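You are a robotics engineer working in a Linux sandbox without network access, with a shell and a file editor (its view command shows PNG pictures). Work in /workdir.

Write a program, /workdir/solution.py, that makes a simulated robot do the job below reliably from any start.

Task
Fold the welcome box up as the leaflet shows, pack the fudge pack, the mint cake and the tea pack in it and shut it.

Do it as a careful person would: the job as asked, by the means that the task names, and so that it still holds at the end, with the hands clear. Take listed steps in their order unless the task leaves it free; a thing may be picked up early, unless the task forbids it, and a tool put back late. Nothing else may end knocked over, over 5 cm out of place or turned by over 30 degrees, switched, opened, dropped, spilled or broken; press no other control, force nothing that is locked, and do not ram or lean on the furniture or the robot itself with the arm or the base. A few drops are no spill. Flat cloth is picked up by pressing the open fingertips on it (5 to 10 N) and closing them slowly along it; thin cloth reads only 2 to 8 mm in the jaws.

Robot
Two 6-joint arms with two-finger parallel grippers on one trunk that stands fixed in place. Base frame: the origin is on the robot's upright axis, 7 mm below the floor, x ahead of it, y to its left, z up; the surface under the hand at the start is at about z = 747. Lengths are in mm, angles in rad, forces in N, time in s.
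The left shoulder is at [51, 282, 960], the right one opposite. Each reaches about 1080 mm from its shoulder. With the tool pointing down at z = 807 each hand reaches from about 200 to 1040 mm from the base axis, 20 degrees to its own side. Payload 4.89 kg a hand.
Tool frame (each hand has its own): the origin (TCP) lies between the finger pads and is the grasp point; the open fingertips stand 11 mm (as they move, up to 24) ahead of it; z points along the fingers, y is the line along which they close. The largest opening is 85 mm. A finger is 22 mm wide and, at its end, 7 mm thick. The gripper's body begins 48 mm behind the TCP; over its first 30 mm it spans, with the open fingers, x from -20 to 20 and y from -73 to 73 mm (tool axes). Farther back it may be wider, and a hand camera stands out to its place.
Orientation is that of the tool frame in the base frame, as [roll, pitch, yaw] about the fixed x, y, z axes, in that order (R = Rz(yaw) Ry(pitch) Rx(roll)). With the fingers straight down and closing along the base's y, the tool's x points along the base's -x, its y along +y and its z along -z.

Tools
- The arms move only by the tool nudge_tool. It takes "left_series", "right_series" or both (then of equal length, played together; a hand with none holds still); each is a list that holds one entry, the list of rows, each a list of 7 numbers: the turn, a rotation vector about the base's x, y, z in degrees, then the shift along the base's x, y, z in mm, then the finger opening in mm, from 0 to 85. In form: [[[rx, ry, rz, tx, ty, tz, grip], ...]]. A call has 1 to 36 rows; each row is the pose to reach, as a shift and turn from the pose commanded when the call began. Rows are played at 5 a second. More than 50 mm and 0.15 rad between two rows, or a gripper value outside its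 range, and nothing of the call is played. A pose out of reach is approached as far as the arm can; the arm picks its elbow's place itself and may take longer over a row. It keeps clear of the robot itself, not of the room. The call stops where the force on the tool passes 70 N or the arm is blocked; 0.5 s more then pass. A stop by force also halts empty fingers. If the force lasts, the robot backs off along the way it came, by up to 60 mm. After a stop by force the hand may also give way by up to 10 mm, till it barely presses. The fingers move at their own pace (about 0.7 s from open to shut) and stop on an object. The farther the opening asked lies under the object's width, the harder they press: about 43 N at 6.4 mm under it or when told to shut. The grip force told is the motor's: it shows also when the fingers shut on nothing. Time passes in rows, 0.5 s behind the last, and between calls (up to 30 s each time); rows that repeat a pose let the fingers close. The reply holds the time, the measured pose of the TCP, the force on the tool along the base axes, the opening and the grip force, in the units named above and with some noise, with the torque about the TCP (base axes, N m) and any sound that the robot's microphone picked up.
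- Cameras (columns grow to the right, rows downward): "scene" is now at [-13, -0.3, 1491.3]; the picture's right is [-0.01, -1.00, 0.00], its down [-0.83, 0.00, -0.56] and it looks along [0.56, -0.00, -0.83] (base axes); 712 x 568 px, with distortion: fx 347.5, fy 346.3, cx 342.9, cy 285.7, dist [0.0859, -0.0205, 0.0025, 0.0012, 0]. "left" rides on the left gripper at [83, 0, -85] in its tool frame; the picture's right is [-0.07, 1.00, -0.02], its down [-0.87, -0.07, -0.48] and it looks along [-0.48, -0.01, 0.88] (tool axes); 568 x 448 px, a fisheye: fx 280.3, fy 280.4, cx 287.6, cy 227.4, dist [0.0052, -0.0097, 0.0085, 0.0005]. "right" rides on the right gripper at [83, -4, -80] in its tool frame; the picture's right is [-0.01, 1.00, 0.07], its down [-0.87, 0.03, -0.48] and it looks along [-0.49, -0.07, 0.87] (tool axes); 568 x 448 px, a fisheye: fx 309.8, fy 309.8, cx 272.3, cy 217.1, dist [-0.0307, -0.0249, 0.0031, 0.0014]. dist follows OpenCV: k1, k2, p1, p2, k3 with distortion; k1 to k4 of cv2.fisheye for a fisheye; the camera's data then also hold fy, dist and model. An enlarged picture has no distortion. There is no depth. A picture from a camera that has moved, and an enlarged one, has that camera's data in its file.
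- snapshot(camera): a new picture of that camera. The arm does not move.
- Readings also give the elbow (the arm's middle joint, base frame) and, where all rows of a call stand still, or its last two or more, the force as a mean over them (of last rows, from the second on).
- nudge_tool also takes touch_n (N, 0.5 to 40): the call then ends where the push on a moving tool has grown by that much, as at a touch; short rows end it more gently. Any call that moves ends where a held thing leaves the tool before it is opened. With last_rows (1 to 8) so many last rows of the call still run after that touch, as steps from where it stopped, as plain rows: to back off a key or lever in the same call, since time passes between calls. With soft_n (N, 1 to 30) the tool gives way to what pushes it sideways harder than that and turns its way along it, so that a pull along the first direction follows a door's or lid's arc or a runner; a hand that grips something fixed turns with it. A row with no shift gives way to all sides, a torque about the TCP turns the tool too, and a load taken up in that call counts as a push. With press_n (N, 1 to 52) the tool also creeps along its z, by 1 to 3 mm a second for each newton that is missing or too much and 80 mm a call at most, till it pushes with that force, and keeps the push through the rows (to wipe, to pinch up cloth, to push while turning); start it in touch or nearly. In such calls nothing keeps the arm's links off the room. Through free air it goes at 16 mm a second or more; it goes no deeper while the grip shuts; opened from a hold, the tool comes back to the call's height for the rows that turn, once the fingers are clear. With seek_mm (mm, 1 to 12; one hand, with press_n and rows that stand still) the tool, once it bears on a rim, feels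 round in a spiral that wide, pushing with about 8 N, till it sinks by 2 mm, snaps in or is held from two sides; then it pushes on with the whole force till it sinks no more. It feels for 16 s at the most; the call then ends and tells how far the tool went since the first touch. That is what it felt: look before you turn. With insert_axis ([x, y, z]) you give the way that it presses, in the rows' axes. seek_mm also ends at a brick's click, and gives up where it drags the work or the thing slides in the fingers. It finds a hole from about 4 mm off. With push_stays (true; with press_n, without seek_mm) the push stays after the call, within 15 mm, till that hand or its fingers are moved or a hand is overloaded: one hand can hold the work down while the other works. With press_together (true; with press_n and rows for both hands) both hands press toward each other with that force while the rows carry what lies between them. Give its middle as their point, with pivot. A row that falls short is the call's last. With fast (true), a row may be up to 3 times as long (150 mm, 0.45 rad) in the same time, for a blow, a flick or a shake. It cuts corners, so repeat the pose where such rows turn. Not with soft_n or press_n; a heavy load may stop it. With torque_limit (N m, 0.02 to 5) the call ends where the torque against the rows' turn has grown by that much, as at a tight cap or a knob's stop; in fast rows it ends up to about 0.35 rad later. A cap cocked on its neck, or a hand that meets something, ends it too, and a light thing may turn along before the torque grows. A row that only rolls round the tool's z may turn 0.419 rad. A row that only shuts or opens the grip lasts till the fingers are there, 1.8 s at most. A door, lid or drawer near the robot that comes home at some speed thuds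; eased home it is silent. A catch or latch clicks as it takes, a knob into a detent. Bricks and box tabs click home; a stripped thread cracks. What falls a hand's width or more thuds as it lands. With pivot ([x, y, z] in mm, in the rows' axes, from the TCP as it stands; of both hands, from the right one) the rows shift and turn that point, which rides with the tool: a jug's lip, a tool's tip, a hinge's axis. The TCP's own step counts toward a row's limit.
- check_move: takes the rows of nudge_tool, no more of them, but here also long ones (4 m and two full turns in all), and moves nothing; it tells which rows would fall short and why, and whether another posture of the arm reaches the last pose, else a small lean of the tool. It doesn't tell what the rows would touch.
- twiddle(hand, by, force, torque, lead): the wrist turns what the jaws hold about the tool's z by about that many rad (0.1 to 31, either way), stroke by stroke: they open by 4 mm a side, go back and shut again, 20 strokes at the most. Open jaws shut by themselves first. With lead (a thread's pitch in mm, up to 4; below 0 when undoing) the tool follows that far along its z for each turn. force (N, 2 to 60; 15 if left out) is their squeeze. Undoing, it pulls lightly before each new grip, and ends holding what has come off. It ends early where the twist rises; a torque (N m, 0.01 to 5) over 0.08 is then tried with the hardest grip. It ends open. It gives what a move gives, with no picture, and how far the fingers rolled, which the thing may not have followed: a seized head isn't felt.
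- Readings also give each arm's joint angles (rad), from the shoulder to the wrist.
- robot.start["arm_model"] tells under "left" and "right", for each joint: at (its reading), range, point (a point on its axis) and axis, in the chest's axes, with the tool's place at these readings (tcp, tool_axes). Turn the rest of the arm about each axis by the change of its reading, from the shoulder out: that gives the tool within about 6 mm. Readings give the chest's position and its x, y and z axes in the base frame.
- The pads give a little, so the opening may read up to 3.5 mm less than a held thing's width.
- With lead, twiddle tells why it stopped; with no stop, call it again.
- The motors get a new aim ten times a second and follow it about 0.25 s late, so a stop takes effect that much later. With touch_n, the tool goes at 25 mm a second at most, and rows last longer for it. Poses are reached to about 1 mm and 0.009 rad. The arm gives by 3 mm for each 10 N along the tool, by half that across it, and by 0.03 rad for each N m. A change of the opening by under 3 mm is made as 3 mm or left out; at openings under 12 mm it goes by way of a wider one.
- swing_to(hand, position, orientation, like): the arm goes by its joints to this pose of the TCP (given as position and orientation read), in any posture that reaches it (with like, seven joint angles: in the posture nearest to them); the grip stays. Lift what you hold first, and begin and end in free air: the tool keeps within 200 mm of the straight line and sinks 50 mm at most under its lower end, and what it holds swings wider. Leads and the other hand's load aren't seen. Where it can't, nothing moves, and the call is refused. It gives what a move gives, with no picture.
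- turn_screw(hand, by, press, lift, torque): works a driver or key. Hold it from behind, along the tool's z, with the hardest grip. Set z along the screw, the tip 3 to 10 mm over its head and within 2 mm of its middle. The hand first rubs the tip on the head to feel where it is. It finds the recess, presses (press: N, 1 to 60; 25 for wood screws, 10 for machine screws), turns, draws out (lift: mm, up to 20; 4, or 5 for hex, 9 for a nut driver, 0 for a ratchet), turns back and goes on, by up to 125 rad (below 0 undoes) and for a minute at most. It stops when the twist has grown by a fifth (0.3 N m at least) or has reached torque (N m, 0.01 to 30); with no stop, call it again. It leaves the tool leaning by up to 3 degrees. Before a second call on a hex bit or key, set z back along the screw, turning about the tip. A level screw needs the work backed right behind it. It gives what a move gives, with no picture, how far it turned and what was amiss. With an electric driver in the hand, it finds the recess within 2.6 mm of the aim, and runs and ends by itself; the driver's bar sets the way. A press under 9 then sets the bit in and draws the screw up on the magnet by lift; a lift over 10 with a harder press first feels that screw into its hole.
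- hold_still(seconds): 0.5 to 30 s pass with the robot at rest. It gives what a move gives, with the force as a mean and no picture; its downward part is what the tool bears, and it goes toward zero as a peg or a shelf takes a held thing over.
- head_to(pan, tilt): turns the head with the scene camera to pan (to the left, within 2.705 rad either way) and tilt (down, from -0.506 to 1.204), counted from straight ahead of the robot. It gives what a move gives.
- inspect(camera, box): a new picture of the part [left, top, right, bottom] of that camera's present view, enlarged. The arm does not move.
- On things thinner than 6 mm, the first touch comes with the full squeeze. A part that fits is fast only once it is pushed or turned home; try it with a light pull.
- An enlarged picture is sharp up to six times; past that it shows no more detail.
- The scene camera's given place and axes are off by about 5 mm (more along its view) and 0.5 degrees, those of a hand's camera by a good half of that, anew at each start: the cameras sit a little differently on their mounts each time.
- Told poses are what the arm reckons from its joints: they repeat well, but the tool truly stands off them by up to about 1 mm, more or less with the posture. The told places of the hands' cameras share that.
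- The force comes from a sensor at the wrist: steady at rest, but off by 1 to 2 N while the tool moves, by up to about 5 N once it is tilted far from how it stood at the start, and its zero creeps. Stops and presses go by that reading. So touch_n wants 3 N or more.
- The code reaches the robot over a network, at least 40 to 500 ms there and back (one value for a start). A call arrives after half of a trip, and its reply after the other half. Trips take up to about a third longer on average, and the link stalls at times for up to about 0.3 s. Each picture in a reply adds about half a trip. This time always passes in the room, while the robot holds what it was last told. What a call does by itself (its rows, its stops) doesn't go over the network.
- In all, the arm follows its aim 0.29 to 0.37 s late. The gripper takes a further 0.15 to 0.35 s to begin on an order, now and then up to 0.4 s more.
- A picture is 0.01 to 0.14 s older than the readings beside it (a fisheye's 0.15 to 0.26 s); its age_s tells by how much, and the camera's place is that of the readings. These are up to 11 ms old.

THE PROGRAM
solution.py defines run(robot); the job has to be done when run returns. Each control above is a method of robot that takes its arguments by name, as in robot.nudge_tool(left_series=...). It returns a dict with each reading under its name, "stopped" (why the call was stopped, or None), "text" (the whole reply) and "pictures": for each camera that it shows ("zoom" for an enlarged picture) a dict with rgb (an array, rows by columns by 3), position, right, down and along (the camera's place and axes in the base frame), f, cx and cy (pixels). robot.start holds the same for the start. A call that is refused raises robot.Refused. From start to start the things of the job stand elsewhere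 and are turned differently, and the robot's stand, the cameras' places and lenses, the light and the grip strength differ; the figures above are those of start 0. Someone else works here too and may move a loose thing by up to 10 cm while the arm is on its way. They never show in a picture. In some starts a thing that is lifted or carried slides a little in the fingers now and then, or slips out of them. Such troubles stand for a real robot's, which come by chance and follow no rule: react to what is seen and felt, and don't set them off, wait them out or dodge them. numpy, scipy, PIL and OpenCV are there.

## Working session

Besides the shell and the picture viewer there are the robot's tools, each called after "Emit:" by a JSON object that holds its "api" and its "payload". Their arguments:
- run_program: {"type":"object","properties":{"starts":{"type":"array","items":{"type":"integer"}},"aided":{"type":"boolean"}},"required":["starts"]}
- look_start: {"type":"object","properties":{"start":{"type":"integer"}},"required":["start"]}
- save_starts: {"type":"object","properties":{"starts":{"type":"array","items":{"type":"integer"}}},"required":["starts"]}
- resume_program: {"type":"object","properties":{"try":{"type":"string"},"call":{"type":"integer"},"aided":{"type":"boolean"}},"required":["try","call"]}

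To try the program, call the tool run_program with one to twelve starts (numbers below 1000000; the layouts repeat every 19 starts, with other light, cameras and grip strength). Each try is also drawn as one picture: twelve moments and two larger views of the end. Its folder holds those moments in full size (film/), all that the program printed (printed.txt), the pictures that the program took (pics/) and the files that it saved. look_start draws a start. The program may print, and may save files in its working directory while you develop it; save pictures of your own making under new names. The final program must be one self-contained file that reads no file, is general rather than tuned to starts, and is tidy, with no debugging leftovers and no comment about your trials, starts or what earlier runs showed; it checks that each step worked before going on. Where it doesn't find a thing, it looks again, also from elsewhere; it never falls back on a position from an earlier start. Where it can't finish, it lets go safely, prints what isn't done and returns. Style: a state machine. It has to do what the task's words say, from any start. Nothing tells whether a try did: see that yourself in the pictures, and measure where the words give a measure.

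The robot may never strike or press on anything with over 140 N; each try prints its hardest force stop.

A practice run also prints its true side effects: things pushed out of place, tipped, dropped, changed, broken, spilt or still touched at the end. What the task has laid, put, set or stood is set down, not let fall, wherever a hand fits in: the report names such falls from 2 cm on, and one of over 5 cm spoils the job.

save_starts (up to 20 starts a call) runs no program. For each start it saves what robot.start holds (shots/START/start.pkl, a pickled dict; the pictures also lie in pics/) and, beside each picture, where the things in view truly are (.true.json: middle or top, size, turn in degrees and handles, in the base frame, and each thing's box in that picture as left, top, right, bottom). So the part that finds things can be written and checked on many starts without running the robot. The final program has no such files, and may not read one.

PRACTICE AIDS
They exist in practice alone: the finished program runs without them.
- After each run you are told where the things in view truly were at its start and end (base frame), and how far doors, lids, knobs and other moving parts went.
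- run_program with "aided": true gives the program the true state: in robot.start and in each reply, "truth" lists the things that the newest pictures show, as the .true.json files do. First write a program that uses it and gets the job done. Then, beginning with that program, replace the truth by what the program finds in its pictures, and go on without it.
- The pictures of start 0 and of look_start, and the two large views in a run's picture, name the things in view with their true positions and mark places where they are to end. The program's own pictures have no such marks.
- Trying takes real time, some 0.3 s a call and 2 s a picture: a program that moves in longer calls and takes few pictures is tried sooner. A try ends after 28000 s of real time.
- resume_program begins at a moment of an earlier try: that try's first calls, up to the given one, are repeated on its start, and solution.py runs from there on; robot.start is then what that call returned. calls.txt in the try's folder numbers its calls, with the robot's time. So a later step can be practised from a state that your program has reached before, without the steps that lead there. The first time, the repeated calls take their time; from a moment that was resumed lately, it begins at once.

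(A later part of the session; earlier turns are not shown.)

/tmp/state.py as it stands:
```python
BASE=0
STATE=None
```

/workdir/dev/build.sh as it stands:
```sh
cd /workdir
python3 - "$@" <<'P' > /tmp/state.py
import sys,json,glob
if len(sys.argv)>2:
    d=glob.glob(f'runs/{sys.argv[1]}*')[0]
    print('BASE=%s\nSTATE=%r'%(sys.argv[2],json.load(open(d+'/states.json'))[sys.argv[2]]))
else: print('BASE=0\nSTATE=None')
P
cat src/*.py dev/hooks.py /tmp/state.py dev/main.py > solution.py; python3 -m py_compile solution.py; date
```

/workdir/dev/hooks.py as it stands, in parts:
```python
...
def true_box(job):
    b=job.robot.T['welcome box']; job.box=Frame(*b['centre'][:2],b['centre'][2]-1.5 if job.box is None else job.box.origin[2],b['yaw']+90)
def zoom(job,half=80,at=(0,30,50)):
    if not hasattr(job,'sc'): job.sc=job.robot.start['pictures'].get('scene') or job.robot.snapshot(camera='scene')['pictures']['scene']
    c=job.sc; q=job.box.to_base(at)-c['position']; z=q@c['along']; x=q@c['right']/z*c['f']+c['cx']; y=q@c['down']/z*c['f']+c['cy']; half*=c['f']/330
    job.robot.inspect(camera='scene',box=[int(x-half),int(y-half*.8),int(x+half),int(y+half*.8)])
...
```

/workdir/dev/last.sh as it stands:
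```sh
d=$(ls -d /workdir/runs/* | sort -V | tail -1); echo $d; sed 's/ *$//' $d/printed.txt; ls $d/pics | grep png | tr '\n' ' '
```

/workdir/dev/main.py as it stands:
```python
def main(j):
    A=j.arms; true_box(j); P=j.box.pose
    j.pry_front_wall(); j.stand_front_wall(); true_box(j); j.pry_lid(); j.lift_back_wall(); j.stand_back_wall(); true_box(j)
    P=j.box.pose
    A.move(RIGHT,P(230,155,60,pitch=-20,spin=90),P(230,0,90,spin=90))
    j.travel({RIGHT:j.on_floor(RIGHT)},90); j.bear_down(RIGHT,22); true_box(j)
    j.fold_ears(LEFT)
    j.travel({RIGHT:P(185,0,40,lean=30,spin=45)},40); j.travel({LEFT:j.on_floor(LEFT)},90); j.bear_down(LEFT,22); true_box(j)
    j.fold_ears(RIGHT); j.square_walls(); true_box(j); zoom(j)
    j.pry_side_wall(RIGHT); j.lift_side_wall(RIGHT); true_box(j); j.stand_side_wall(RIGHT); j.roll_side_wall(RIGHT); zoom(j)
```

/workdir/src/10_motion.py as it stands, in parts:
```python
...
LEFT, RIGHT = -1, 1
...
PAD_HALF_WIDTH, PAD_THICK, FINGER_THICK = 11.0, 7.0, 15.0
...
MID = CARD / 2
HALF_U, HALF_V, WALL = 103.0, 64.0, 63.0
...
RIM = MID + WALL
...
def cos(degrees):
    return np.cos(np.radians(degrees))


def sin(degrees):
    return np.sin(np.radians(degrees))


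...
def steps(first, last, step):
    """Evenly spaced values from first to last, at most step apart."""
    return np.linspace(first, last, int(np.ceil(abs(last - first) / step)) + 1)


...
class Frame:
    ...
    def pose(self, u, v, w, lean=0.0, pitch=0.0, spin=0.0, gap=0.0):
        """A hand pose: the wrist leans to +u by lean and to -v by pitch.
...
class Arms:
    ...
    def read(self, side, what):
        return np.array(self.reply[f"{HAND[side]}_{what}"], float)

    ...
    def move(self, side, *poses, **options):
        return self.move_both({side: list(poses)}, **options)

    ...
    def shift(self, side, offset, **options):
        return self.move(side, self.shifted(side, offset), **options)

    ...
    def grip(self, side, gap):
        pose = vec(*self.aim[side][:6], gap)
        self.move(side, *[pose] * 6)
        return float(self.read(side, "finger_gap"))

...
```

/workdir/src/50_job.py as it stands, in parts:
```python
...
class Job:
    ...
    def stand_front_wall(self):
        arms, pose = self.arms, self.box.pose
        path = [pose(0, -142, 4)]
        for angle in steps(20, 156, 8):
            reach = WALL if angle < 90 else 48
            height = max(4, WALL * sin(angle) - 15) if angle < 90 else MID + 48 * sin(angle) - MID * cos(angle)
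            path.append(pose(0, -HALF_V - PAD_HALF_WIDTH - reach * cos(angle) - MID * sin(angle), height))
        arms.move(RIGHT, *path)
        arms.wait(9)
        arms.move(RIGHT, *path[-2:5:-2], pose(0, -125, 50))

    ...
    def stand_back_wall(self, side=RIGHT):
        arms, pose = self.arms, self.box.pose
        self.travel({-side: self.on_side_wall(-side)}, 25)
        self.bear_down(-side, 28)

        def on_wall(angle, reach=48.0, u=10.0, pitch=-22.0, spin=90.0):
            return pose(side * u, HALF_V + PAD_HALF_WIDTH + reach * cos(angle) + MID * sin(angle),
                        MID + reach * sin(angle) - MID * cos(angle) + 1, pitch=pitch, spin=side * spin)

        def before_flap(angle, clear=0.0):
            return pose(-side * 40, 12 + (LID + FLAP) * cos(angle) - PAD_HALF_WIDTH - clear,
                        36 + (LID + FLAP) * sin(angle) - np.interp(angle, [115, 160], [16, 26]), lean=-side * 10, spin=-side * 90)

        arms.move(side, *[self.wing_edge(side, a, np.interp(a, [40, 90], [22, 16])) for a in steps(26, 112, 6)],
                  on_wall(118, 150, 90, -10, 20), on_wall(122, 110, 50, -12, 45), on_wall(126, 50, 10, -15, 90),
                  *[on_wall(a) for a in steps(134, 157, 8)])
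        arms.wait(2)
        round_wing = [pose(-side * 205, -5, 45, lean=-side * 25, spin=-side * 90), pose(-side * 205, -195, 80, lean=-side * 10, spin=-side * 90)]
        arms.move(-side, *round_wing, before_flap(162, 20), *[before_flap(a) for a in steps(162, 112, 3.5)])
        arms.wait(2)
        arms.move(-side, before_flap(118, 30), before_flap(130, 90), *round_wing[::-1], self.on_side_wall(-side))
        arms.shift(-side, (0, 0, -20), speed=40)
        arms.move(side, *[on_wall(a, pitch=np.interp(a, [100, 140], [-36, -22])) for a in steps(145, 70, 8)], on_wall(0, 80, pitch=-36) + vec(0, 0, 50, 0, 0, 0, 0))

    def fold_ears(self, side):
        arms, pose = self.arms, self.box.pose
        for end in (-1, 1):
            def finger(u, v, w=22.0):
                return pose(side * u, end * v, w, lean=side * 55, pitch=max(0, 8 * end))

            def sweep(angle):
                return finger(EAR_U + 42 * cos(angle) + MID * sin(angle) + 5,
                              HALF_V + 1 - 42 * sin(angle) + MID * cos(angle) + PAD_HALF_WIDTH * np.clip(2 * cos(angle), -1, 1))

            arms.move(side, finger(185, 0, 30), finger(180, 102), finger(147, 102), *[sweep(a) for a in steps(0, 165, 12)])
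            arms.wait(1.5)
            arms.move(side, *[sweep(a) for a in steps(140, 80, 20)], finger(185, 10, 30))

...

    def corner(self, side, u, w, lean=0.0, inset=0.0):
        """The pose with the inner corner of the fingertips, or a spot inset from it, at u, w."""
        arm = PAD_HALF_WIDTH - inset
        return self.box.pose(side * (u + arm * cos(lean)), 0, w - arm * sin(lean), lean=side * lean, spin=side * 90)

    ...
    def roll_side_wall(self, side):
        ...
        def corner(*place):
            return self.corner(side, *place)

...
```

View /workdir/runs/002_start0/pics/001_zoom.png

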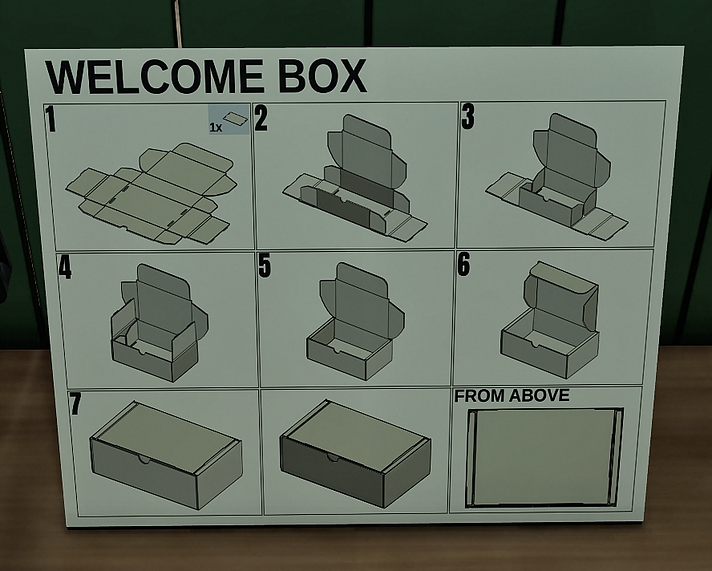

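```bash
cd /workdir && sh dev/last.sh; for r in 025 029; do echo; sed 's/ *$//' runs/${r}_start4/printed.txt; done
```

```text
/workdir/runs/034_start4
1 4s travel l(-0,45,20.4) F(-1,1,2) r(-1,-143,10.1) F(-0,0,0)
2 6s land r(-1,-143,-0.1) F(-0,0,0)
3 7s bear_down l(-0,45,9.7) F(-1,0,3)
4 8s bear_down l(-0,45,9.2) F(-4,-6,33)
5 10s pry_front_wall l(-1,44,9.2) F(-1,14,29) r(-0,-137,0.1) F(0,-18,8) @525,-20,732,10,t0
6 14s pry_front_wall r(-0,-118,45.8) F(1,-11,6) F=46
7 16s pry_front_wall l(-0,44,9.3) F(-3,-7,31) r(0,-143,40.2) F(-1,0,0) F=19
8 21s stand_front_wall r(-0,-32,23.2) F(-0,0,0)
9 30s stand_front_wall hold
10 33s stand_front_wall r(-0,-126,50.1) F(-1,0,0)
11 35s pry_lid l(30,25,20.3) F(-1,-0,2) r(190,-100,85.6) F(-0,0,-0)
12 38s pry_lid r(117,255,10.4) F(-0,-0,1)
13 39s land r(117,255,-0.1) F(-1,1,1)
14 41s bear_down l(30,25,8.1) F(-1,0,3)
15 42s bear_down l(30,25,7.6) F(-4,-4,24)
16 44s pry_lid r(115,249,0.1) F(2,13,1)
17 48s pry_lid r(116,230,65.4) F(4,11,3) @525,-20,732,9,t0 B=3 Rwing=6 lid=29
18 51s pry_lid hold B=2 lid=31
19 53s pry_lid r(117,254,24.2) F(-1,-0,-0) B=0 Rwing=1 lid=12
20 54s lift_back_wall r(115,246,3.3) F(-2,5,1)
21 61s lift_back_wall r(115,121,154.5) F(-0,3,-1) B=52 Rwing=5 lid=33
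22 64s lift_back_wall hold
23 66s lift_back_wall r(115,231,48.3) F(0,0,-0) @525,-20,732,10,t0 B=19 Rwing=1 lid=13
24 67s travel l(-140,-5,19.9) F(-1,0,2)
25 69s bear_down l(-140,-5,8.9) F(-1,1,3)
26 70s bear_down l(-140,-5,8.2) F(-2,-4,30)
27 78s stand_back_wall r(10,34,29.5) F(3,4,15) B=139 LBe=-5 RBe=-4 lid=16
28 81s stand_back_wall hold B=143 LBe=-14 RBe=-14
29 87s stand_back_wall l(-40,-67,188.1) F(-1,-2,1) B=142 flap=-4 lid=-28
30 90s stand_back_wall hold LBe=-13 RBe=-13
31 94s stand_back_wall l(-141,-5,19.8) F(-2,0,2) B=144 LBe=-17 RBe=-17 lid=-8
32 95s stand_back_wall l(-140,-5,8.4) F(-2,-4,26)
33 98s stand_back_wall r(10,154,51.4) F(-1,-2,-2) B=82 LBe=-5 RBe=-5 flap=-1
34 102s _run_module_as_main r(230,1,89.7) F(-1,0,0)
35 104s travel r(29,-5,16.2) F(0,1,0)
36 106s bear_down r(30,-5,5.5) F(1,1,0)
37 107s bear_down r(30,-5,4.9) F(1,-4,19)
38 114s fold_ears l(-65,-42,20.8) F(-1,1,3) LFe=-1
39 116s fold_ears hold
40 119s fold_ears l(-185,-9,29.4) F(-1,1,2)
41 124s fold_ears l(-65,42,21.1) F(-1,0,3) B=75 LBe=157
42 126s fold_ears hold B=74
43 128s fold_ears l(-185,11,29.6) F(-0,1,3) LBe=87
44 131s travel r(184,0,39.8) F(-1,0,-2)
45 137s travel l(-30,-5,15.4) F(-0,1,1)
46 138s bear_down l(-30,-5,5.5) F(-0,1,2)
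47 139s bear_down l(-30,-5,5.0) F(-3,-4,20)
48 145s fold_ears r(65,-42,22.5) F(-0,1,-2)
49 147s fold_ears hold
50 149s fold_ears r(185,-10,30.6) F(-1,0,-2)
51 154s fold_ears r(65,42,22.6) F(0,-1,-2) B=73 RBe=156
52 156s fold_ears hold
53 158s fold_ears r(185,10,30.3) F(-0,0,-2) RBe=87
54 162s square_walls r(70,-111,45.3) F(-0,1,1)
55 164s square_walls r(70,-74,45.5) F(-1,-0,-0)
56 170s square_walls r(31,130,44.7) F(-0,-2,-2)
57 173s square_walls r(30,73,45.3) F(1,-1,-2) B=91
58 176s square_walls r(240,20,60.5) F(0,0,1) B=82
59 0s _run_module_as_main insp
60 178s travel r(251,-0,10.3) F(-1,0,1)
61 179s land r(250,1,-0.4) F(-1,0,1)
62 181s pry_side_wall l(-30,-5,4.7) F(-3,-5,30)
63 182s pry_side_wall r(245,0,-0.1) F(14,-1,2)
64 187s pry_side_wall r(214,0,54.4) F(6,1,8) @525,-19,732,10,t0 Rinner=51 Rtop=10
65 189s pry_side_wall hold Rinner=52 Rtop=8
66 191s pry_side_wall r(250,-0,24.6) F(-0,0,0) Rinner=26 Rtop=1
67 193s lift_side_wall r(239,0,2.8) F(-0,0,0)
68 199s lift_side_wall r(112,-0,110.1) F(1,0,2) Rinner=51 Router=64 Rtop=11
69 201s lift_side_wall r(232,-0,39.2) F(-1,-0,0) Rinner=26 Router=28 Rtop=1
70 205s stand_side_wall r(117,0,58.7) F(2,1,-0) RBe=89 Router=89
71 206s roll_side_wall r(117,-1,75.9) F(1,1,-0) Router=87
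72 208s roll_side_wall r(109,0,76.2) F(3,0,1) RBe=107 Rinner=27 Router=92 Rtop=4
73 209s roll_side_wall r(102,0,76.1) F(2,-1,1) B=78 RBe=133 Rinner=32 Router=97 Rtop=6
74 211s roll_side_wall r(97,0,74.4) F(1,-0,8) B=75 RBe=142 Rinner=36 Router=100 Rtop=9
75 212s roll_side_wall r(95,1,71.3) F(1,-1,13) B=72 RBe=148 Router=103 Rtop=10
76 213s roll_side_wall r(95,1,67.9) F(-3,-4,25) B=67 RBe=149 Rinner=27 Router=106 Rtop=2
77 0s _run_module_as_main insp

000_left.png 000_right.png 000_scene.png 079_zoom.png 101_zoom.png 
59 142s lift_side_wall r(238,-1,3.1) F(9,-2,3) Rinner=27
60 145s lift_side_wall r(222,-1,38.9) F(1,0,-0) RBe=87 Rinner=37 Router=9 Rtop=6
61 147s lift_side_wall r(195,-1,75.8) F(1,1,-0) Rinner=47 Router=20 Rtop=10 Rwing=1
62 149s lift_side_wall r(153,-1,104.0) F(1,0,0) Rinner=48 Router=44
63 150s lift_side_wall r(232,-1,39.3) F(-1,1,1) Rinner=26 Router=18 Rtop=1
64 153s roll_side_wall r(271,-1,35.1) F(-1,0,0)
65 156s roll_side_wall r(208,-1,90.1) F(1,0,0) Rinner=38 Router=38 Rtop=6
66 158s roll_side_wall r(145,-1,107.5) F(1,-1,0) Rinner=43 Router=66 Rtop=8
67 160s roll_side_wall r(100,-1,102.4) F(0,0,2) Rinner=48 Router=85 Rtop=10
68 162s roll_side_wall r(85,-1,66.8) F(-1,1,3) RBe=91 RFe=91 Rinner=84 Router=90 Rtop=13
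69 0s roll_side_wall snap  taken
70 0s roll_side_wall insp
71 164s roll_side_wall r(79,-0,48.2) F(-2,-0,8) g53.1/2 Rinner=108 Rtop=8
72 167s roll_side_wall r(78,-1,41.6) F(-2,-4,26) g57.3/18 B=73 F=73 RBe=90 RFe=90 Rinner=108 Rtop=13
73 170s roll_side_wall r(83,-0,40.8) F(-7,-10,41) g43.5/29 B=74 F=74 Rinner=109 Router=90 Rtop=18
74 172s roll_side_wall r(85,-1,36.8) F(-20,-8,41) g41.1/29 B=76 F=76 Rinner=110 Rtop=22
75 176s roll_side_wall r(90,0,32.6) F(-25,-4,30) g37.2/29 @528,-21,732,10,t0 B=77 F=77 Rinner=112 Rtop=28
76 178s roll_side_wall r(91,0,28.9) F(-21,-2,22) g33.6/31 B=78 F=78 Rinner=113 Rtop=33
77 181s roll_side_wall r(94,0,22.5) F(-14,1,10) g32.1/7 B=80 F=80 Rtop=40
78 182s roll_side_wall r(99,-1,89.6) F(-0,0,0) @528,-22,732,10,t0 RBe=88 RFe=89 Rinner=69 Router=51 Rtop=18
79 0s _run_module_as_main insp


59 142s lift_side_wall r(238,-1,3.1) F(9,-2,3) Rinner=27
60 149s lift_side_wall r(111,-1,109.9) F(1,1,2) RBe=87 Rinner=49 Router=66 Rtop=10 Rwing=1
61 151s lift_side_wall r(78,-1,71.0) F(-0,1,3) Rinner=92 Router=75 Rtop=13
62 154s lift_side_wall hold Rinner=93 Rtop=12
63 157s lift_side_wall r(232,-1,38.8) F(-1,-0,1) Rinner=52 Router=40 Rtop=1
64 159s roll_side_wall r(234,-1,24.6) F(-1,0,-1)
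65 161s roll_side_wall r(163,-1,24.5) F(0,-0,-2)
66 163s roll_side_wall r(142,-0,46.3) F(1,1,-2) Router=61
67 164s roll_side_wall r(117,-0,58.8) F(1,0,-0) RBe=89 Router=89
68 166s roll_side_wall r(116,-1,77.8) F(0,0,-0) RBe=88 Router=84
69 168s roll_side_wall r(102,-1,74.6) F(1,-0,5) RBe=96 RFe=96 Rinner=69 Router=92 Rtop=6
70 169s roll_side_wall r(101,-1,72.1) F(0,-1,11) RFe=97 Rinner=79 Rtop=8
71 170s roll_side_wall r(99,-1,71.7) F(-1,-5,22) RBe=102 RFe=102 Router=94 Rtop=10
72 171s roll_side_wall r(97,-1,71.0) F(-3,-9,33) RBe=105 RFe=106 Router=95 Rtop=14
73 173s roll_side_wall r(96,-1,70.4) F(-4,-9,44) RBe=107 RFe=107 Rinner=75 Rtop=24
74 174s roll_side_wall r(99,-1,69.9) F(-2,-7,30) RBe=97 RFe=97 Rinner=61 Router=92 Rtop=30
75 176s roll_side_wall l(43,0,75.9) F(-2,0,1)
76 179s roll_side_wall l(46,1,42.7) F(-8,-5,23) RBe=94 RFe=94 Rinner=96 Rtop=22
77 181s roll_side_wall l(53,2,39.4) F(-34,-8,47) @529,-20,732,9,t0 B=74 F=74 RBe=89 RFe=89 Rinner=105 Router=89 Rtop=19
78 182s roll_side_wall l(54,4,40.4) F(-3,-2,10) @532,-23,732,9,t0 RBe=91 RFe=91 Rinner=102 Rtop=20 stops so far: 1, the hardest at 82 N stopped in row 4 (left hand): the force on the tool passed its limit at 82 N (the readings are from after the stop); the commanded pose is now the measured one
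Traceback (most recent call last):
  File "solution.py", line 411, in run
    main(job)
    ~~~~^^^^^
  File "solution.py", line 420, in main
    true_box(j); j.lift_side_wall(RIGHT); j.roll_side_wall(RIGHT); zoom(j)
                                          ~~~~~~~~~~~~~~~~^^^^^^^
  File "solution.py", line 355, in roll_side_wall
    arms.move(-side, *[on_inner_wall(a) for a in steps(first, last, 5)])
    ~~~~~~~~~^^^^^^^^^^^^^^^^^^^^^^^^^^^^^^^^^^^^^^^^^^^^^^^^^^^^^^^^^^^
  File "solution.py", line 106, in move
    return self.move_both({side: list(poses)}, **options)
           ~~~~~~~~~~~~~~^^^^^^^^^^^^^^^^^^^^^^^^^^^^^^^^
  File "solution.py", line 126, in move_both
    raise StepFailed(stopped)
<run_path>.StepFailed: stopped in row 4 (left hand): the force on the tool passed its limit at 82 N (the readings are from after the stop); the commanded pose is now the measured one
```

```bash
cd /workdir && ls runs/034_start4 runs/034_start4/film runs/034_start4/pics; python3 -c "
import json
d=json.load(open('shots/4/pics/000_scene.true.json'))
for o in (d if isinstance(d,list) else d.get('things',d)): print(json.dumps(o)[:600])
"
```

```text
runs/034_start4:
calls.txt
film
film.png
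pics
printed.txt
solution.py
states.json

runs/034_start4/film:
00_0s.png
01_15s.png
02_38s.png
03_51s.png
04_67s.png
05_87s.png
06_114s.png
07_131s.png
08_147s.png
09_170s.png
10_201s.png
11_214s.png

runs/034_start4/pics:
000_left.json
000_left.png
000_right.json
000_right.png
000_scene.json
000_scene.png
079_zoom.json
079_zoom.png
101_zoom.json
101_zoom.png
{"name": "welcome box", "centre": [524.0, -20.0, 732.0], "size": [206.0, 128.0, 3.0], "yaw": -80.0, "tilt": 0, "foot_top_z": [730.0, 733.0], "box": [334, 276, 424, 326]}
{"name": "fudge pack", "centre": [486.0, 320.0, 741.0], "size": [103.0, 49.0, 21.0], "yaw": -117.0, "tilt": 0, "foot_top_z": [730.0, 751.0], "box": [212, 286, 261, 323]}
{"name": "welcome box inside", "top": [528.0, -19.0, 733.0], "size": [162.0, 101.0], "yaw": -80.0}
{"name": "mint cake", "centre": [655.0, -340.0, 738.0], "size": [93.0, 42.0, 15.0], "yaw": -30.0, "tilt": 0, "foot_top_z": [730.0, 746.0], "box": [484, 248, 513, 280]}
{"name": "tea pack", "centre": [831.0, -216.0, 742.0], "size": [74.0, 55.0, 23.0], "yaw": -159.0, "tilt": 0, "foot_top_z": [730.0, 754.0], "box": [431, 204, 461, 229]}
{"name": "welcome box left back ear", "centre": [596.0, 123.0, 732.0], "handles": [[588.0, 145.0, 732.0]], "moves": "turns", "axis": [0.99, 0.17, 0.0], "pivot": [603.0, 95.0, 732.0], "now": 0.0, "shut_open": [90.0, 0.0], "box": [311, 265, 335, 284]}
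{"name": "welcome box left inner wall", "centre": [490.0, 181.0, 732.0], "handles": [[486.0, 204.0, 732.0]], "moves": "turns", "axis": [0.99, 0.17, 0.0], "pivot": [495.0, 151.0, 732.0], "now": 0.0, "shut_open": [90.0, 0.0], "box": [281, 286, 308, 329]}
{"name": "welcome box left wall top", "centre": [496.0, 148.0, 732.0], "moves": "turns", "axis": [0.99, 0.17, 0.0], "pivot": [497.0, 144.0, 732.0], "now": 0.0, "shut_open": [90.0, 0.0], "box": [307, 285, 311, 328]}
{"name": "welcome box left outer wall", "centre": [502.0, 113.0, 732.0], "moves": "turns", "axis": [0.99, 0.17, 0.0], "pivot": [507.0, 82.0, 732.0], "now": 0.0, "shut_open": [90.0, 0.0], "box": [309, 282, 338, 329]}
{"name": "welcome box left lid wing", "centre": [693.0, 126.0, 732.0], "handles": [[703.0, 150.0, 732.0]], "moves": "turns", "axis": [0.99, 0.17, 0.0], "pivot": [694.0, 102.0, 732.0], "now": 0.0, "shut_open": [90.0, 0.0], "box": [315, 232, 337, 263]}
{"name": "welcome box right inner wall", "centre": [558.0, -221.0, 732.0], "handles": [[562.0, -244.0, 732.0]], "moves": "turns", "axis": [-0.99, -0.17, 0.0], "pivot": [553.0, -191.0, 732.0], "now": 0.0, "shut_open": [90.0, 0.0], "box": [439, 273, 476, 314]}
{"name": "welcome box right wall top", "centre": [553.0, -187.0, 732.0], "moves": "turns", "axis": [-0.99, -0.17, 0.0], "pivot": [552.0, -184.0, 732.0], "now": 0.0, "shut_open": [90.0, 0.0], "box": [437, 274, 452, 314]}
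{"name": "welcome box back wall", "centre": [619.0, -4.0, 732.0], "moves": "turns", "axis": [0.17, -0.99, 0.0], "pivot": [587.0, -9.0, 732.0], "now": -0.0, "shut_open": [90.0, 0.0], "box": [333, 258, 411, 282]}
{"name": "welcome box left front ear", "centre": [410.0, 91.0, 732.0], "handles": [[410.0, 115.0, 732.0]], "moves": "turns", "axis": [0.99, 0.17, 0.0], "pivot": [413.0, 63.0, 732.0], "now": -0.0, "shut_open": [90.0, 0.0], "box": [315, 327, 341, 350]}
{"name": "welcome box lid", "centre": [711.0, 12.0, 732.0], "moves": "turns", "axis": [0.17, -0.99, 0.0], "pivot": [650.0, 1.0, 732.0], "now": 0.0, "shut_open": [90.0, 0.0], "box": [333, 226, 404, 263]}
{"name": "welcome box right outer wall", "centre": [547.0, -153.0, 732.0], "moves": "turns", "axis": [-0.99, -0.17, 0.0], "pivot": [542.0, -122.0, 732.0], "now": 0.0, "shut_open": [90.0, 0.0], "box": [413, 273, 451, 318]}
```

```bash
cd /workdir && python3 - <<'P'
s=open('src/50_job.py').read()
s=s.replace("path = [pose(0, -142, 4)]\n        for angle in steps(20, 156, 8):","path = [pose(24, -142, 4)]\n        for angle in steps(20, 160, 8):")
s=s.replace("path.append(pose(0, -HALF_V - PAD_HALF_WIDTH - reach","path.append(pose(24, -HALF_V - PAD_HALF_WIDTH - reach")
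s=s.replace("*path[-2:5:-2], pose(0, -125, 50))","*path[-2:5:-2], pose(24, -125, 50))")
s=s.replace("steps(134, 157, 8)","steps(134, 163, 8)")
open('src/50_job.py','w').write(s)
m=open('dev/main.py').read()
m=m.replace("j.roll_side_wall(RIGHT); ","")
open('dev/main.py','w').write(m)
P
sh dev/build.sh
```

```text
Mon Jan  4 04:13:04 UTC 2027
```

Emit:
{"api": "run_program", "payload": {"starts": [4], "aided": true}}

```text
start 4: the program ran to its end; ended at 205 s after 71 calls; force stops 0; side effects: welcome box is still touched; welcome box right side is still touched; welcome box right roll is still touched; picture: runs/035_start4/film.png
truly, at the start (base frame, mm): welcome box middle [524.0, -20.0, 732.0], turned -80.0 degrees; fudge pack middle [486.0, 320.0, 741.0], turned -117.0 degrees; welcome box inside top [528.0, -19.0, 733.0], turned -80.0 degrees; mint cake middle [655.0, -340.0, 738.0], turned -30.0 degrees; tea pack middle [831.0, -216.0, 742.0], turned -159.0 degrees; welcome box left back ear middle [596.0, 123.0, 732.0], turned to 0.0 degrees (shut 90.0, open 0.0); welcome box left inner wall middle [490.0, 181.0, 732.0], turned to 0.0 degrees (shut 90.0, open 0.0); welcome box left wall top middle [496.0, 148.0, 732.0], turned to 0.0 degrees (shut 90.0, open 0.0); welcome box left outer wall middle [502.0, 113.0, 732.0], turned to 0.0 degrees (shut 90.0, open 0.0); welcome box left lid wing middle [693.0, 126.0, 732.0], turned to 0.0 degrees (shut 90.0, open 0.0); welcome box right inner wall middle [558.0, -221.0, 732.0], turned to 0.0 degrees (shut 90.0, open 0.0); welcome box right wall top middle [553.0, -187.0, 732.0], turned to 0.0 degrees (shut 90.0, open 0.0); welcome box back wall middle [619.0, -4.0, 732.0],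 turned to -0.0 degrees (shut 90.0, open 0.0); welcome box left front ear middle [410.0, 91.0, 732.0], turned to -0.0 degrees (shut 90.0, open 0.0); welcome box lid middle [711.0, 12.0, 732.0], turned to 0.0 degrees (shut 90.0, open 0.0); welcome box right outer wall middle [547.0, -153.0, 732.0], turned to 0.0 degrees (shut 90.0, open 0.0)
truly, at the end (base frame, mm): welcome box middle [531.0, -19.0, 733.0], turned -80.0 degrees; fudge pack middle [486.0, 320.0, 741.0], turned -117.0 degrees; welcome box inside top [535.0, -19.0, 734.0], turned -80.0 degrees; mint cake middle [655.0, -340.0, 738.0], turned -30.0 degrees; tea pack middle [831.0, -216.0, 742.0], turned -159.0 degrees; welcome box right wall top middle [550.0, -124.0, 800.0], turned to 2.8 degrees (shut 90.0, open 0.0); welcome box right inner wall middle [548.0, -111.0, 831.0], turned to 25.5 degrees (shut 90.0, open 0.0); welcome box right outer wall middle [549.0, -123.0, 765.0], turned to 86.4 degrees (shut 90.0, open 0.0); welcome box right back ear middle [586.0, -111.0, 766.0], turned to 89.0 degrees (shut 90.0, open 0.0); welcome box front wall middle [462.0, -31.0, 763.0], turned to 79.6 degrees (shut 90.0, open 0.0); welcome box left back ear middle [551.0, 89.0, 765.0], turned to 84.1 degrees (shut 90.0, open 0.0); welcome box back wall middle [597.0, -7.0, 764.0], turned to 84.3 degrees (shut 90.0, open 0.0); welcome box right lid wing middle [639.0, -117.0, 857.0], turned to 0.7 degrees (shut 90.0, open 0.0); welcome box left outer wall middle [508.0, 114.0, 732.0], turned to 0.3 degrees (shut 90.0, open 0.0); welcome box right front ear middle [466.0, -155.0, 760.0], turned to -39.5 degrees (shut 90.0, open 0.0); welcome box left front ear middle [428.0, 90.0, 759.0], turned to -27.9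 degrees (shut 90.0, open 0.0)
truly, parts that move: welcome box left back ear turns from 90 (shut) to 0 (open) degrees: 0 at the start, -27.8 to 152.1 on the way, 84.1 at the end; welcome box left inner wall turns from 90 (shut) to 0 (open) degrees: 0 at the start, 0 to 0 on the way, -0 at the end; welcome box left wall top turns from 90 (shut) to 0 (open) degrees: 0 at the start, 0 to 0.4 on the way, 0.4 at the end; welcome box left outer wall turns from 90 (shut) to 0 (open) degrees: 0 at the start, 0 to 0.3 on the way, 0.3 at the end; welcome box left lid wing turns from 90 (shut) to 0 (open) degrees: 0 at the start, 0 to 0 on the way, 0 at the end; welcome box right inner wall turns from 90 (shut) to 0 (open) degrees: 0 at the start, 0 to 51.3 on the way, 25.5 at the end; welcome box right wall top turns from 90 (shut) to 0 (open) degrees: 0 at the start, 0 to 11.7 on the way, 2.8 at the end; welcome box back wall turns from 90 (shut) to 0 (open) degrees: -0 at the start, -0 to 148 on the way, 84.3 at the end
```

```bash
cd /workdir && sh dev/last.sh
```

```text
/workdir/runs/035_start4
1 4s travel l(-0,45,20.4) F(-1,1,2) r(-1,-143,10.1) F(-0,0,0)
2 6s land r(-1,-143,-0.1) F(-0,-1,1)
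3 7s bear_down l(-0,45,9.7) F(-1,0,3)
4 8s bear_down l(-0,45,9.2) F(-4,-6,33)
5 10s pry_front_wall l(-1,44,9.2) F(-1,14,28) r(-0,-137,0.1) F(1,-19,9)
6 14s pry_front_wall r(-0,-118,45.8) F(1,-12,6) @525,-20,732,10,t0 F=47
7 16s pry_front_wall l(-0,44,9.3) F(-3,-7,32) r(0,-144,40.5) F(-1,1,0) F=19
8 21s stand_front_wall r(24,-33,27.3) F(1,-12,21) @527,-20,732,10,t0 F=147 LFe=-26 RFe=-26
9 30s stand_front_wall hold F=153 LFe=-52 RFe=-52
10 33s stand_front_wall r(24,-126,49.6) F(-1,1,-0) F=91 LFe=-28 RFe=-28
11 35s pry_lid l(30,25,20.5) F(-1,0,2) r(190,-101,84.7) F(-1,0,-0)
12 38s pry_lid r(117,255,10.0) F(-0,1,1)
13 39s land r(117,255,-0.3) F(-1,0,1)
14 41s bear_down l(30,25,8.1) F(-1,1,3)
15 42s bear_down l(30,25,7.6) F(-3,-4,25)
16 44s pry_lid r(115,249,0.1) F(2,9,1)
17 48s pry_lid r(115,229,65.9) F(3,11,4) @526,-20,732,10,t0 B=3 Rwing=7 lid=29
18 51s pry_lid hold B=2 lid=31
19 53s pry_lid r(117,254,24.0) F(-0,0,0) B=-0 Rwing=1 lid=12
20 55s lift_back_wall r(115,246,3.1) F(-1,5,1)
21 61s lift_back_wall r(115,120,154.0) F(-1,3,-1) B=53 Rwing=5 lid=32
22 64s lift_back_wall hold
23 66s lift_back_wall r(115,232,48.5) F(0,0,0) B=20 Rwing=1 lid=13
24 68s travel l(-140,-5,19.6) F(-1,0,2)
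25 69s bear_down l(-140,-5,8.8) F(-1,1,3) @527,-20,732,10,t0
26 70s bear_down l(-140,-5,8.3) F(-2,-3,30)
27 78s stand_back_wall r(10,33,28.2) F(2,3,22) B=141 LBe=-7 RBe=-6 lid=16
28 81s stand_back_wall hold B=145 LBe=-20 RBe=-20 lid=13
29 87s stand_back_wall l(-40,-67,188.7) F(0,-1,0) F=90 LBe=-24 RBe=-24 flap=-4 lid=-34
30 90s stand_back_wall hold @526,-20,732,10,t0
31 94s stand_back_wall l(-141,-4,19.7) F(-1,1,2) B=148 LBe=-28 RBe=-28 lid=-14
32 96s stand_back_wall l(-141,-5,8.5) F(-2,-3,26)
33 99s stand_back_wall r(11,155,51.2) F(-1,-2,-2) B=84 LBe=-12 RBe=-12 flap=-1
34 103s _run_module_as_main r(229,0,89.6) F(-0,0,-0)
35 105s travel r(30,-5,16.0) F(0,1,0)
36 107s bear_down r(30,-4,5.5) F(0,0,1) @527,-20,732,10,t0
37 108s bear_down r(30,-4,5.0) F(-0,-4,20)
38 115s fold_ears l(-65,-42,21.4) F(-1,2,3) @529,-21,732,10,t0 B=83 F=91
39 117s fold_ears hold
40 119s fold_ears l(-185,-10,29.4) F(-2,1,3)
41 124s fold_ears l(-65,41,21.1) F(-1,0,3) B=76 LBe=152
42 126s fold_ears hold
43 128s fold_ears l(-185,10,29.6) F(-1,1,3) LBe=84
44 131s travel r(185,-0,39.9) F(-1,0,-2)
45 136s travel l(-30,-5,15.4) F(-1,0,1)
46 137s bear_down l(-30,-5,5.3) F(-1,1,2)
47 138s bear_down l(-30,-5,4.8) F(-3,-3,20)
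48 144s fold_ears r(65,-42,22.4) F(-0,1,-2) @530,-19,732,10,t0
49 146s fold_ears hold
50 148s fold_ears r(185,-10,29.8) F(-1,0,-2)
51 153s fold_ears r(65,42,21.9) F(-0,-1,-1) RBe=154
52 155s fold_ears hold RBe=153
53 157s fold_ears r(184,10,30.6) F(-1,0,-2) RBe=85
54 162s square_walls r(71,-110,45.3) F(0,-0,0)
55 163s square_walls r(71,-74,44.6) F(-1,-1,0)
56 169s square_walls r(30,130,45.0) F(0,-2,-2) @530,-20,732,10,t0
57 171s square_walls r(31,73,45.0) F(0,-0,-3) B=92 lid=-8
58 174s square_walls r(240,20,59.8) F(-1,1,-0) B=85 lid=-12
59 0s _run_module_as_main insp
60 176s travel r(251,-0,9.3) F(0,0,1)
61 178s land r(251,0,-0.2) F(-0,-0,1)
62 179s pry_side_wall l(-31,-7,4.6) F(-4,-5,30)
63 180s pry_side_wall r(245,-0,-0.1) F(14,-2,2)
64 185s pry_side_wall r(215,1,54.6) F(6,-0,6) @530,-19,732,10,t0 Rinner=50 Rtop=10
65 188s pry_side_wall hold Rinner=51 Rtop=9
66 190s pry_side_wall r(251,-0,24.5) F(-1,0,-0) Rinner=25 Rtop=1
67 192s lift_side_wall r(238,0,2.1) F(2,-0,1)
68 198s lift_side_wall r(111,-1,109.4) F(1,-0,1) @531,-19,732,10,t0 F=88 RBe=86 RFe=-34 Rinner=50 Router=65 Rtop=12
69 200s lift_side_wall r(233,-0,39.0) F(-1,-0,0) F=87 RBe=85 RFe=-28 Rinner=26 Router=29 Rtop=1
70 204s stand_side_wall r(120,1,59.6) F(9,2,1) @531,-19,733,10,t0 B=84 F=80 RBe=89 RFe=-39 Router=86 Rtop=3
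71 0s _run_module_as_main insp

000_left.png 000_right.png 000_scene.png 079_zoom.png 094_zoom.png 
```

```bash
cd /workdir && python3 - <<'P'
s=open('src/50_job.py').read()
s=s.replace("steps(20, 160, 8)","steps(20, 155, 8)")
s=s.replace("steps(134, 163, 8)","steps(134, 162, 8)")
s=s.replace("steps(162, 112, 3.5)","steps(162, 122, 3.5)").replace("before_flap(118, 30)","before_flap(126, 30)")
s=s.replace("finger(180, 102), finger(147, 102), *[sweep(a) for a in steps(0, 165, 12)]","finger(182, 112), finger(143, 112), *[sweep(a) for a in steps(-12, 168, 12)]")
open('src/50_job.py','w').write(s)
P
sh dev/build.sh
```

```text
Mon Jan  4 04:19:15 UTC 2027
```

Emit:
{"api": "run_program", "payload": {"starts": [4], "aided": true}}

```text
start 4: the program ran to its end; ended at 204 s after 71 calls; force stops 0; side effects: welcome box is still touched; welcome box right side is still touched; welcome box right roll is still touched; picture: runs/036_start4/film.png
truly, at the start (base frame, mm): welcome box middle [524.0, -20.0, 732.0], turned -80.0 degrees; fudge pack middle [486.0, 320.0, 741.0], turned -117.0 degrees; welcome box inside top [528.0, -19.0, 733.0], turned -80.0 degrees; mint cake middle [655.0, -340.0, 738.0], turned -30.0 degrees; tea pack middle [831.0, -216.0, 742.0], turned -159.0 degrees; welcome box left back ear middle [596.0, 123.0, 732.0], turned to 0.0 degrees (shut 90.0, open 0.0); welcome box left inner wall middle [490.0, 181.0, 732.0], turned to 0.0 degrees (shut 90.0, open 0.0); welcome box left wall top middle [496.0, 148.0, 732.0], turned to 0.0 degrees (shut 90.0, open 0.0); welcome box left outer wall middle [502.0, 113.0, 732.0], turned to 0.0 degrees (shut 90.0, open 0.0); welcome box left lid wing middle [693.0, 126.0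, 732.0], turned to 0.0 degrees (shut 90.0, open 0.0); welcome box right inner wall middle [558.0, -221.0, 732.0], turned to 0.0 degrees (shut 90.0, open 0.0); welcome box right wall top middle [553.0, -187.0, 732.0], turned to 0.0 degrees (shut 90.0, open 0.0); welcome box back wall middle [619.0, -4.0, 732.0], turned to -0.0 degrees (shut 90.0, open 0.0); welcome box left front ear middle [410.0, 91.0, 732.0], turned to -0.0 degrees (shut 90.0, open 0.0); welcome box lid middle [711.0, 12.0, 732.0], turned to 0.0 degrees (shut 90.0, open 0.0); welcome box right outer wall middle [547.0, -153.0, 732.0], turned to 0.0 degrees (shut 90.0, open 0.0)
truly, at the end (base frame, mm): welcome box middle [527.0, -20.0, 732.0], turned -80.0 degrees; fudge pack middle [486.0, 320.0, 741.0], turned -117.0 degrees; welcome box inside top [531.0, -19.0, 733.0], turned -80.0 degrees; mint cake middle [655.0, -340.0, 738.0], turned -30.0 degrees; tea pack middle [831.0, -216.0, 742.0], turned -159.0 degrees; welcome box right wall top middle [545.0, -124.0, 799.0], turned to 1.5 degrees (shut 90.0, open 0.0); welcome box right inner wall middle [543.0, -111.0, 830.0], turned to 25.9 degrees (shut 90.0, open 0.0); welcome box right outer wall middle [545.0, -123.0, 764.0], turned to 87.9 degrees (shut 90.0, open 0.0); welcome box right back ear middle [580.0, -112.0, 764.0], turned to 89.4 degrees (shut 90.0, open 0.0); welcome box right front ear middle [508.0, -124.0, 763.0], turned to 90.2 degrees (shut 90.0, open 0.0); welcome box front wall middle [463.0, -31.0, 763.0], turned to 88.0 degrees (shut 90.0, open 0.0); welcome box left front ear middle [474.0, 72.0, 763.0], turned to 90.6 degrees (shut 90.0, open 0.0); welcome box left back ear middle [546.0, 85.0, 764.0], turned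 to 89.9 degrees (shut 90.0, open 0.0); welcome box back wall middle [591.0, -8.0, 764.0], turned to 87.2 degrees (shut 90.0, open 0.0); welcome box right lid wing middle [617.0, -121.0, 859.0], turned to 0.9 degrees (shut 90.0, open 0.0); welcome box left outer wall middle [504.0, 113.0, 732.0], turned to 0.0 degrees (shut 90.0, open 0.0)
truly, parts that move: welcome box left back ear turns from 90 (shut) to 0 (open) degrees: 0 at the start, -27.8 to 161.9 on the way, 89.9 at the end; welcome box left inner wall turns from 90 (shut) to 0 (open) degrees: 0 at the start, 0 to 0 on the way, -0 at the end; welcome box left wall top turns from 90 (shut) to 0 (open) degrees: 0 at the start, 0 to 0.4 on the way, 0.4 at the end; welcome box left outer wall turns from 90 (shut) to 0 (open) degrees: 0 at the start, 0 to 0 on the way, 0 at the end; welcome box left lid wing turns from 90 (shut) to 0 (open) degrees: 0 at the start, 0 to 0 on the way, 0 at the end; welcome box right inner wall turns from 90 (shut) to 0 (open) degrees: 0 at the start, 0 to 52.1 on the way, 25.9 at the end; welcome box right wall top turns from 90 (shut) to 0 (open) degrees: 0 at the start, 0 to 10.8 on the way, 1.5 at the end; welcome box back wall turns from 90 (shut) to 0 (open) degrees: -0 at the start, -0 to 147.8 on the way, 87.2 at the end
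```

```bash
cd /workdir && sh dev/last.sh | grep -v -E "travel|land|bear_down"
```

```text
/workdir/runs/036_start4
5 10s pry_front_wall l(-1,44,9.2) F(-1,14,28) r(0,-137,0.1) F(0,-18,8) @525,-20,732,10,t0
6 14s pry_front_wall r(-0,-119,45.1) F(1,-12,6) F=46
7 16s pry_front_wall l(-0,44,9.3) F(-4,-6,31) r(0,-143,40.2) F(-1,-0,0) F=19
8 21s stand_front_wall r(24,-35,29.0) F(1,-11,16) @526,-20,732,10,t0 F=145 LFe=-20 RFe=-20
9 30s stand_front_wall hold F=148 LFe=-31 RFe=-31
10 33s stand_front_wall r(24,-126,49.8) F(-0,1,0) F=88 LFe=-14 RFe=-14
11 35s pry_lid l(30,25,20.4) F(-1,1,2) r(190,-101,85.3) F(-0,1,-0)
12 38s pry_lid r(116,255,10.0) F(-0,1,1)
16 44s pry_lid r(115,249,0.1) F(2,12,0)
17 48s pry_lid r(116,229,65.6) F(5,11,4) B=2 Rwing=7 lid=30
18 51s pry_lid hold
19 52s pry_lid r(118,254,24.1) F(-2,-1,-0) B=0 Rwing=1 lid=12
20 54s lift_back_wall r(115,246,3.0) F(-1,4,1)
21 61s lift_back_wall r(115,120,154.1) F(1,2,-1) B=53 Rwing=5 lid=32
22 63s lift_back_wall hold
23 65s lift_back_wall r(115,231,48.5) F(2,-0,-0) B=20 Rwing=1 lid=13
27 78s stand_back_wall r(10,34,28.3) F(1,5,20) B=140 LBe=-6 RBe=-6 lid=16
28 81s stand_back_wall hold B=145 LBe=-19 RBe=-19 lid=15
29 86s stand_back_wall l(-40,-96,172.0) F(-1,-2,0) F=87 LBe=-23 RBe=-23 flap=-4 lid=-23
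30 89s stand_back_wall hold
31 93s stand_back_wall l(-140,-5,19.9) F(-1,1,2) B=148 LBe=-27 RBe=-27 lid=-2
32 94s stand_back_wall l(-140,-5,8.4) F(-1,-4,25)
33 98s stand_back_wall r(10,155,51.6) F(0,-2,-3) B=86 LBe=-12 RBe=-12
34 101s _run_module_as_main r(230,1,89.5) F(-0,-0,0)
38 113s fold_ears l(-64,-44,21.3) F(-2,2,4) F=81 LFe=163
39 116s fold_ears hold
40 118s fold_ears l(-184,-9,29.1) F(-1,1,2) LFe=91
41 123s fold_ears l(-64,45,21.6) F(-1,-0,3) B=77 LBe=162
42 125s fold_ears hold
43 127s fold_ears l(-185,11,29.2) F(-1,1,3) LBe=90
48 145s fold_ears r(64,-44,22.3) F(-0,1,-2) F=78 RFe=162
49 147s fold_ears hold
50 149s fold_ears r(185,-10,29.8) F(-1,-0,-3) RFe=90
51 154s fold_ears r(64,43,21.9) F(0,-1,-2) RBe=159
52 156s fold_ears hold
53 158s fold_ears r(185,10,30.3) F(-1,0,-2) RBe=88
54 162s square_walls r(71,-110,44.7) F(0,-0,1)
55 164s square_walls r(70,-74,44.9) F(-1,-1,0) @527,-20,732,10,t0 F=92
56 170s square_walls r(30,130,44.8) F(1,-2,-2) F=88 flap=-1
57 172s square_walls r(30,73,45.1) F(-0,-1,-2) B=88
58 175s square_walls r(241,20,60.2) F(-1,1,0) B=87
59 0s _run_module_as_main insp
62 180s pry_side_wall l(-30,-6,4.6) F(-4,-6,30)
63 181s pry_side_wall r(245,0,0.1) F(15,-1,3)
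64 186s pry_side_wall r(214,0,54.6) F(6,-1,7) Rinner=51 Rtop=10
65 188s pry_side_wall hold Rinner=52 Rtop=9
66 190s pry_side_wall r(251,-0,24.3) F(-1,0,0) Rinner=26 Rtop=1
67 192s lift_side_wall r(239,1,1.8) F(0,-0,-0)
68 198s lift_side_wall r(112,-0,109.6) F(1,1,1) Rinner=49 Router=65 Rtop=11
69 200s lift_side_wall r(233,-0,39.1) F(-1,1,1) Rinner=26 Router=29 Rtop=1
70 204s stand_side_wall r(118,0,58.6) F(1,1,0) RBe=89 Router=88
71 0s _run_module_as_main insp

000_left.png 000_right.png 000_scene.png 079_zoom.png 094_zoom.png 
```

```bash
cd /workdir && python3 - <<'P'
s=open('src/50_job.py').read()
i=s.index("    def corner(self")
s=s[:i]+'''    def astride(self, side, inner, w, outer=None):
        """Open jaws whose gripping faces are this far from the box's middle."""
        outer = inner + 50 if outer is None else outer
        return self.box.pose(side * (inner + outer) / 2, 0, w, gap=outer - inner)

    def roll_side_wall(self, side):
        arms = self.arms

        def jaws(*place):
            return self.astride(side, *place)

        arms.move(side, jaws(240, 40), jaws(215, 50), jaws(182, 85), jaws(119, 107), jaws(74, 100), jaws(56, 75, 107), jaws(56, 56, 105.5))
        for angle in (215, 230, 245, 258, 270):
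            top = angle - 198
            u, w = HALF_U - 7 * sin(top), RIM + 7 * cos(top)
            arms.move(side, jaws(u + 44 * cos(angle) + MID * sin(angle), w + 44 * sin(angle) - MID * cos(angle), 104.5), speed=30)
        arms.grip(side, 6)
'''
open('src/50_job.py','w').write(s)
P
cp dev/main.py dev/main_walls.py
cat > dev/main.py <<'P'
def main(j):
    A=j.arms; true_box(j); P=j.box.pose
    j.roll_side_wall(RIGHT); zoom(j); A.grip(RIGHT,30); A.shift(RIGHT,(0,0,70)); zoom(j)
P
sh dev/build.sh 036 69
```

```text
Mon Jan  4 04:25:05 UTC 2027
```

Emit:
{"api": "resume_program", "payload": {"try": "036_start4", "call": 69, "aided": true}}

```text
start 4: the program ran to its end; ended at 220 s after 12 calls; force stops 0; side effects: welcome box is still touched; picture: runs/037_start4/film.png
truly, at the start (base frame, mm): welcome box middle [524.0, -20.0, 732.0], turned -80.0 degrees; fudge pack middle [486.0, 320.0, 741.0], turned -117.0 degrees; welcome box inside top [528.0, -19.0, 733.0], turned -80.0 degrees; mint cake middle [655.0, -340.0, 738.0], turned -30.0 degrees; tea pack middle [831.0, -216.0, 742.0], turned -159.0 degrees; welcome box left back ear middle [596.0, 123.0, 732.0], turned to 0.0 degrees (shut 90.0, open 0.0); welcome box left inner wall middle [490.0, 181.0, 732.0], turned to 0.0 degrees (shut 90.0, open 0.0); welcome box left wall top middle [496.0, 148.0, 732.0], turned to 0.0 degrees (shut 90.0, open 0.0); welcome box left outer wall middle [502.0, 113.0, 732.0], turned to 0.0 degrees (shut 90.0, open 0.0); welcome box left lid wing middle [693.0, 126.0, 732.0], turned to 0.0 degrees (shut 90.0, open 0.0); welcome box right inner wall middle [558.0, -221.0, 732.0], turned to 0.0 degrees (shut 90.0, open 0.0); welcome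 box right wall top middle [553.0, -187.0, 732.0], turned to 0.0 degrees (shut 90.0, open 0.0); welcome box back wall middle [619.0, -4.0, 732.0], turned to -0.0 degrees (shut 90.0, open 0.0); welcome box left front ear middle [410.0, 91.0, 732.0], turned to -0.0 degrees (shut 90.0, open 0.0); welcome box lid middle [711.0, 12.0, 732.0], turned to 0.0 degrees (shut 90.0, open 0.0); welcome box right outer wall middle [547.0, -153.0, 732.0], turned to 0.0 degrees (shut 90.0, open 0.0)
truly, at the end (base frame, mm): welcome box middle [527.0, -20.0, 732.0], turned -80.0 degrees; fudge pack middle [486.0, 320.0, 741.0], turned -117.0 degrees; welcome box inside top [531.0, -19.0, 733.0], turned -80.0 degrees; mint cake middle [655.0, -340.0, 738.0], turned -30.0 degrees; tea pack middle [831.0, -216.0, 742.0], turned -159.0 degrees; welcome box right inner wall middle [547.0, -133.0, 801.0], turned to 75.3 degrees (shut 90.0, open 0.0); welcome box front wall middle [463.0, -31.0, 763.0], turned to 88.1 degrees (shut 90.0, open 0.0); welcome box left front ear middle [474.0, 72.0, 763.0], turned to 90.6 degrees (shut 90.0, open 0.0); welcome box right lid wing middle [617.0, -122.0, 859.0], turned to 0.9 degrees (shut 90.0, open 0.0); welcome box right wall top middle [552.0, -161.0, 785.0], turned to 29.2 degrees (shut 90.0, open 0.0); welcome box left back ear middle [546.0, 85.0, 764.0], turned to 89.9 degrees (shut 90.0, open 0.0); welcome box back wall middle [592.0, -9.0, 764.0], turned to 87.2 degrees (shut 90.0, open 0.0); welcome box right front ear middle [508.0, -125.0, 763.0], turned to 88.9 degrees (shut 90.0, open 0.0); welcome box right back ear middle [581.0, -113.0, 764.0], turned to 88.3 degrees (shut 90.0, open 0.0); welcome box right outer wall middle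 [548.0, -141.0, 757.0], turned to 51.6 degrees (shut 90.0, open 0.0); welcome box left outer wall middle [504.0, 113.0, 732.0], turned to 0.0 degrees (shut 90.0, open 0.0)
truly, parts that move: welcome box left back ear turns from 90 (shut) to 0 (open) degrees: 0 at the start, -27.8 to 161.9 on the way, 89.9 at the end; welcome box left inner wall turns from 90 (shut) to 0 (open) degrees: 0 at the start, 0 to 0 on the way, -0 at the end; welcome box left wall top turns from 90 (shut) to 0 (open) degrees: 0 at the start, 0 to 0.4 on the way, 0.4 at the end; welcome box left outer wall turns from 90 (shut) to 0 (open) degrees: 0 at the start, 0 to 0 on the way, 0 at the end; welcome box left lid wing turns from 90 (shut) to 0 (open) degrees: 0 at the start, 0 to 0 on the way, 0 at the end; welcome box right inner wall turns from 90 (shut) to 0 (open) degrees: 0 at the start, 0 to 135.2 on the way, 75.3 at the end; welcome box right wall top turns from 90 (shut) to 0 (open) degrees: 0 at the start, 0 to 59 on the way, 29.2 at the end; welcome box back wall turns from 90 (shut) to 0 (open) degrees: -0 at the start, -0 to 147.8 on the way, 87.2 at the end
```

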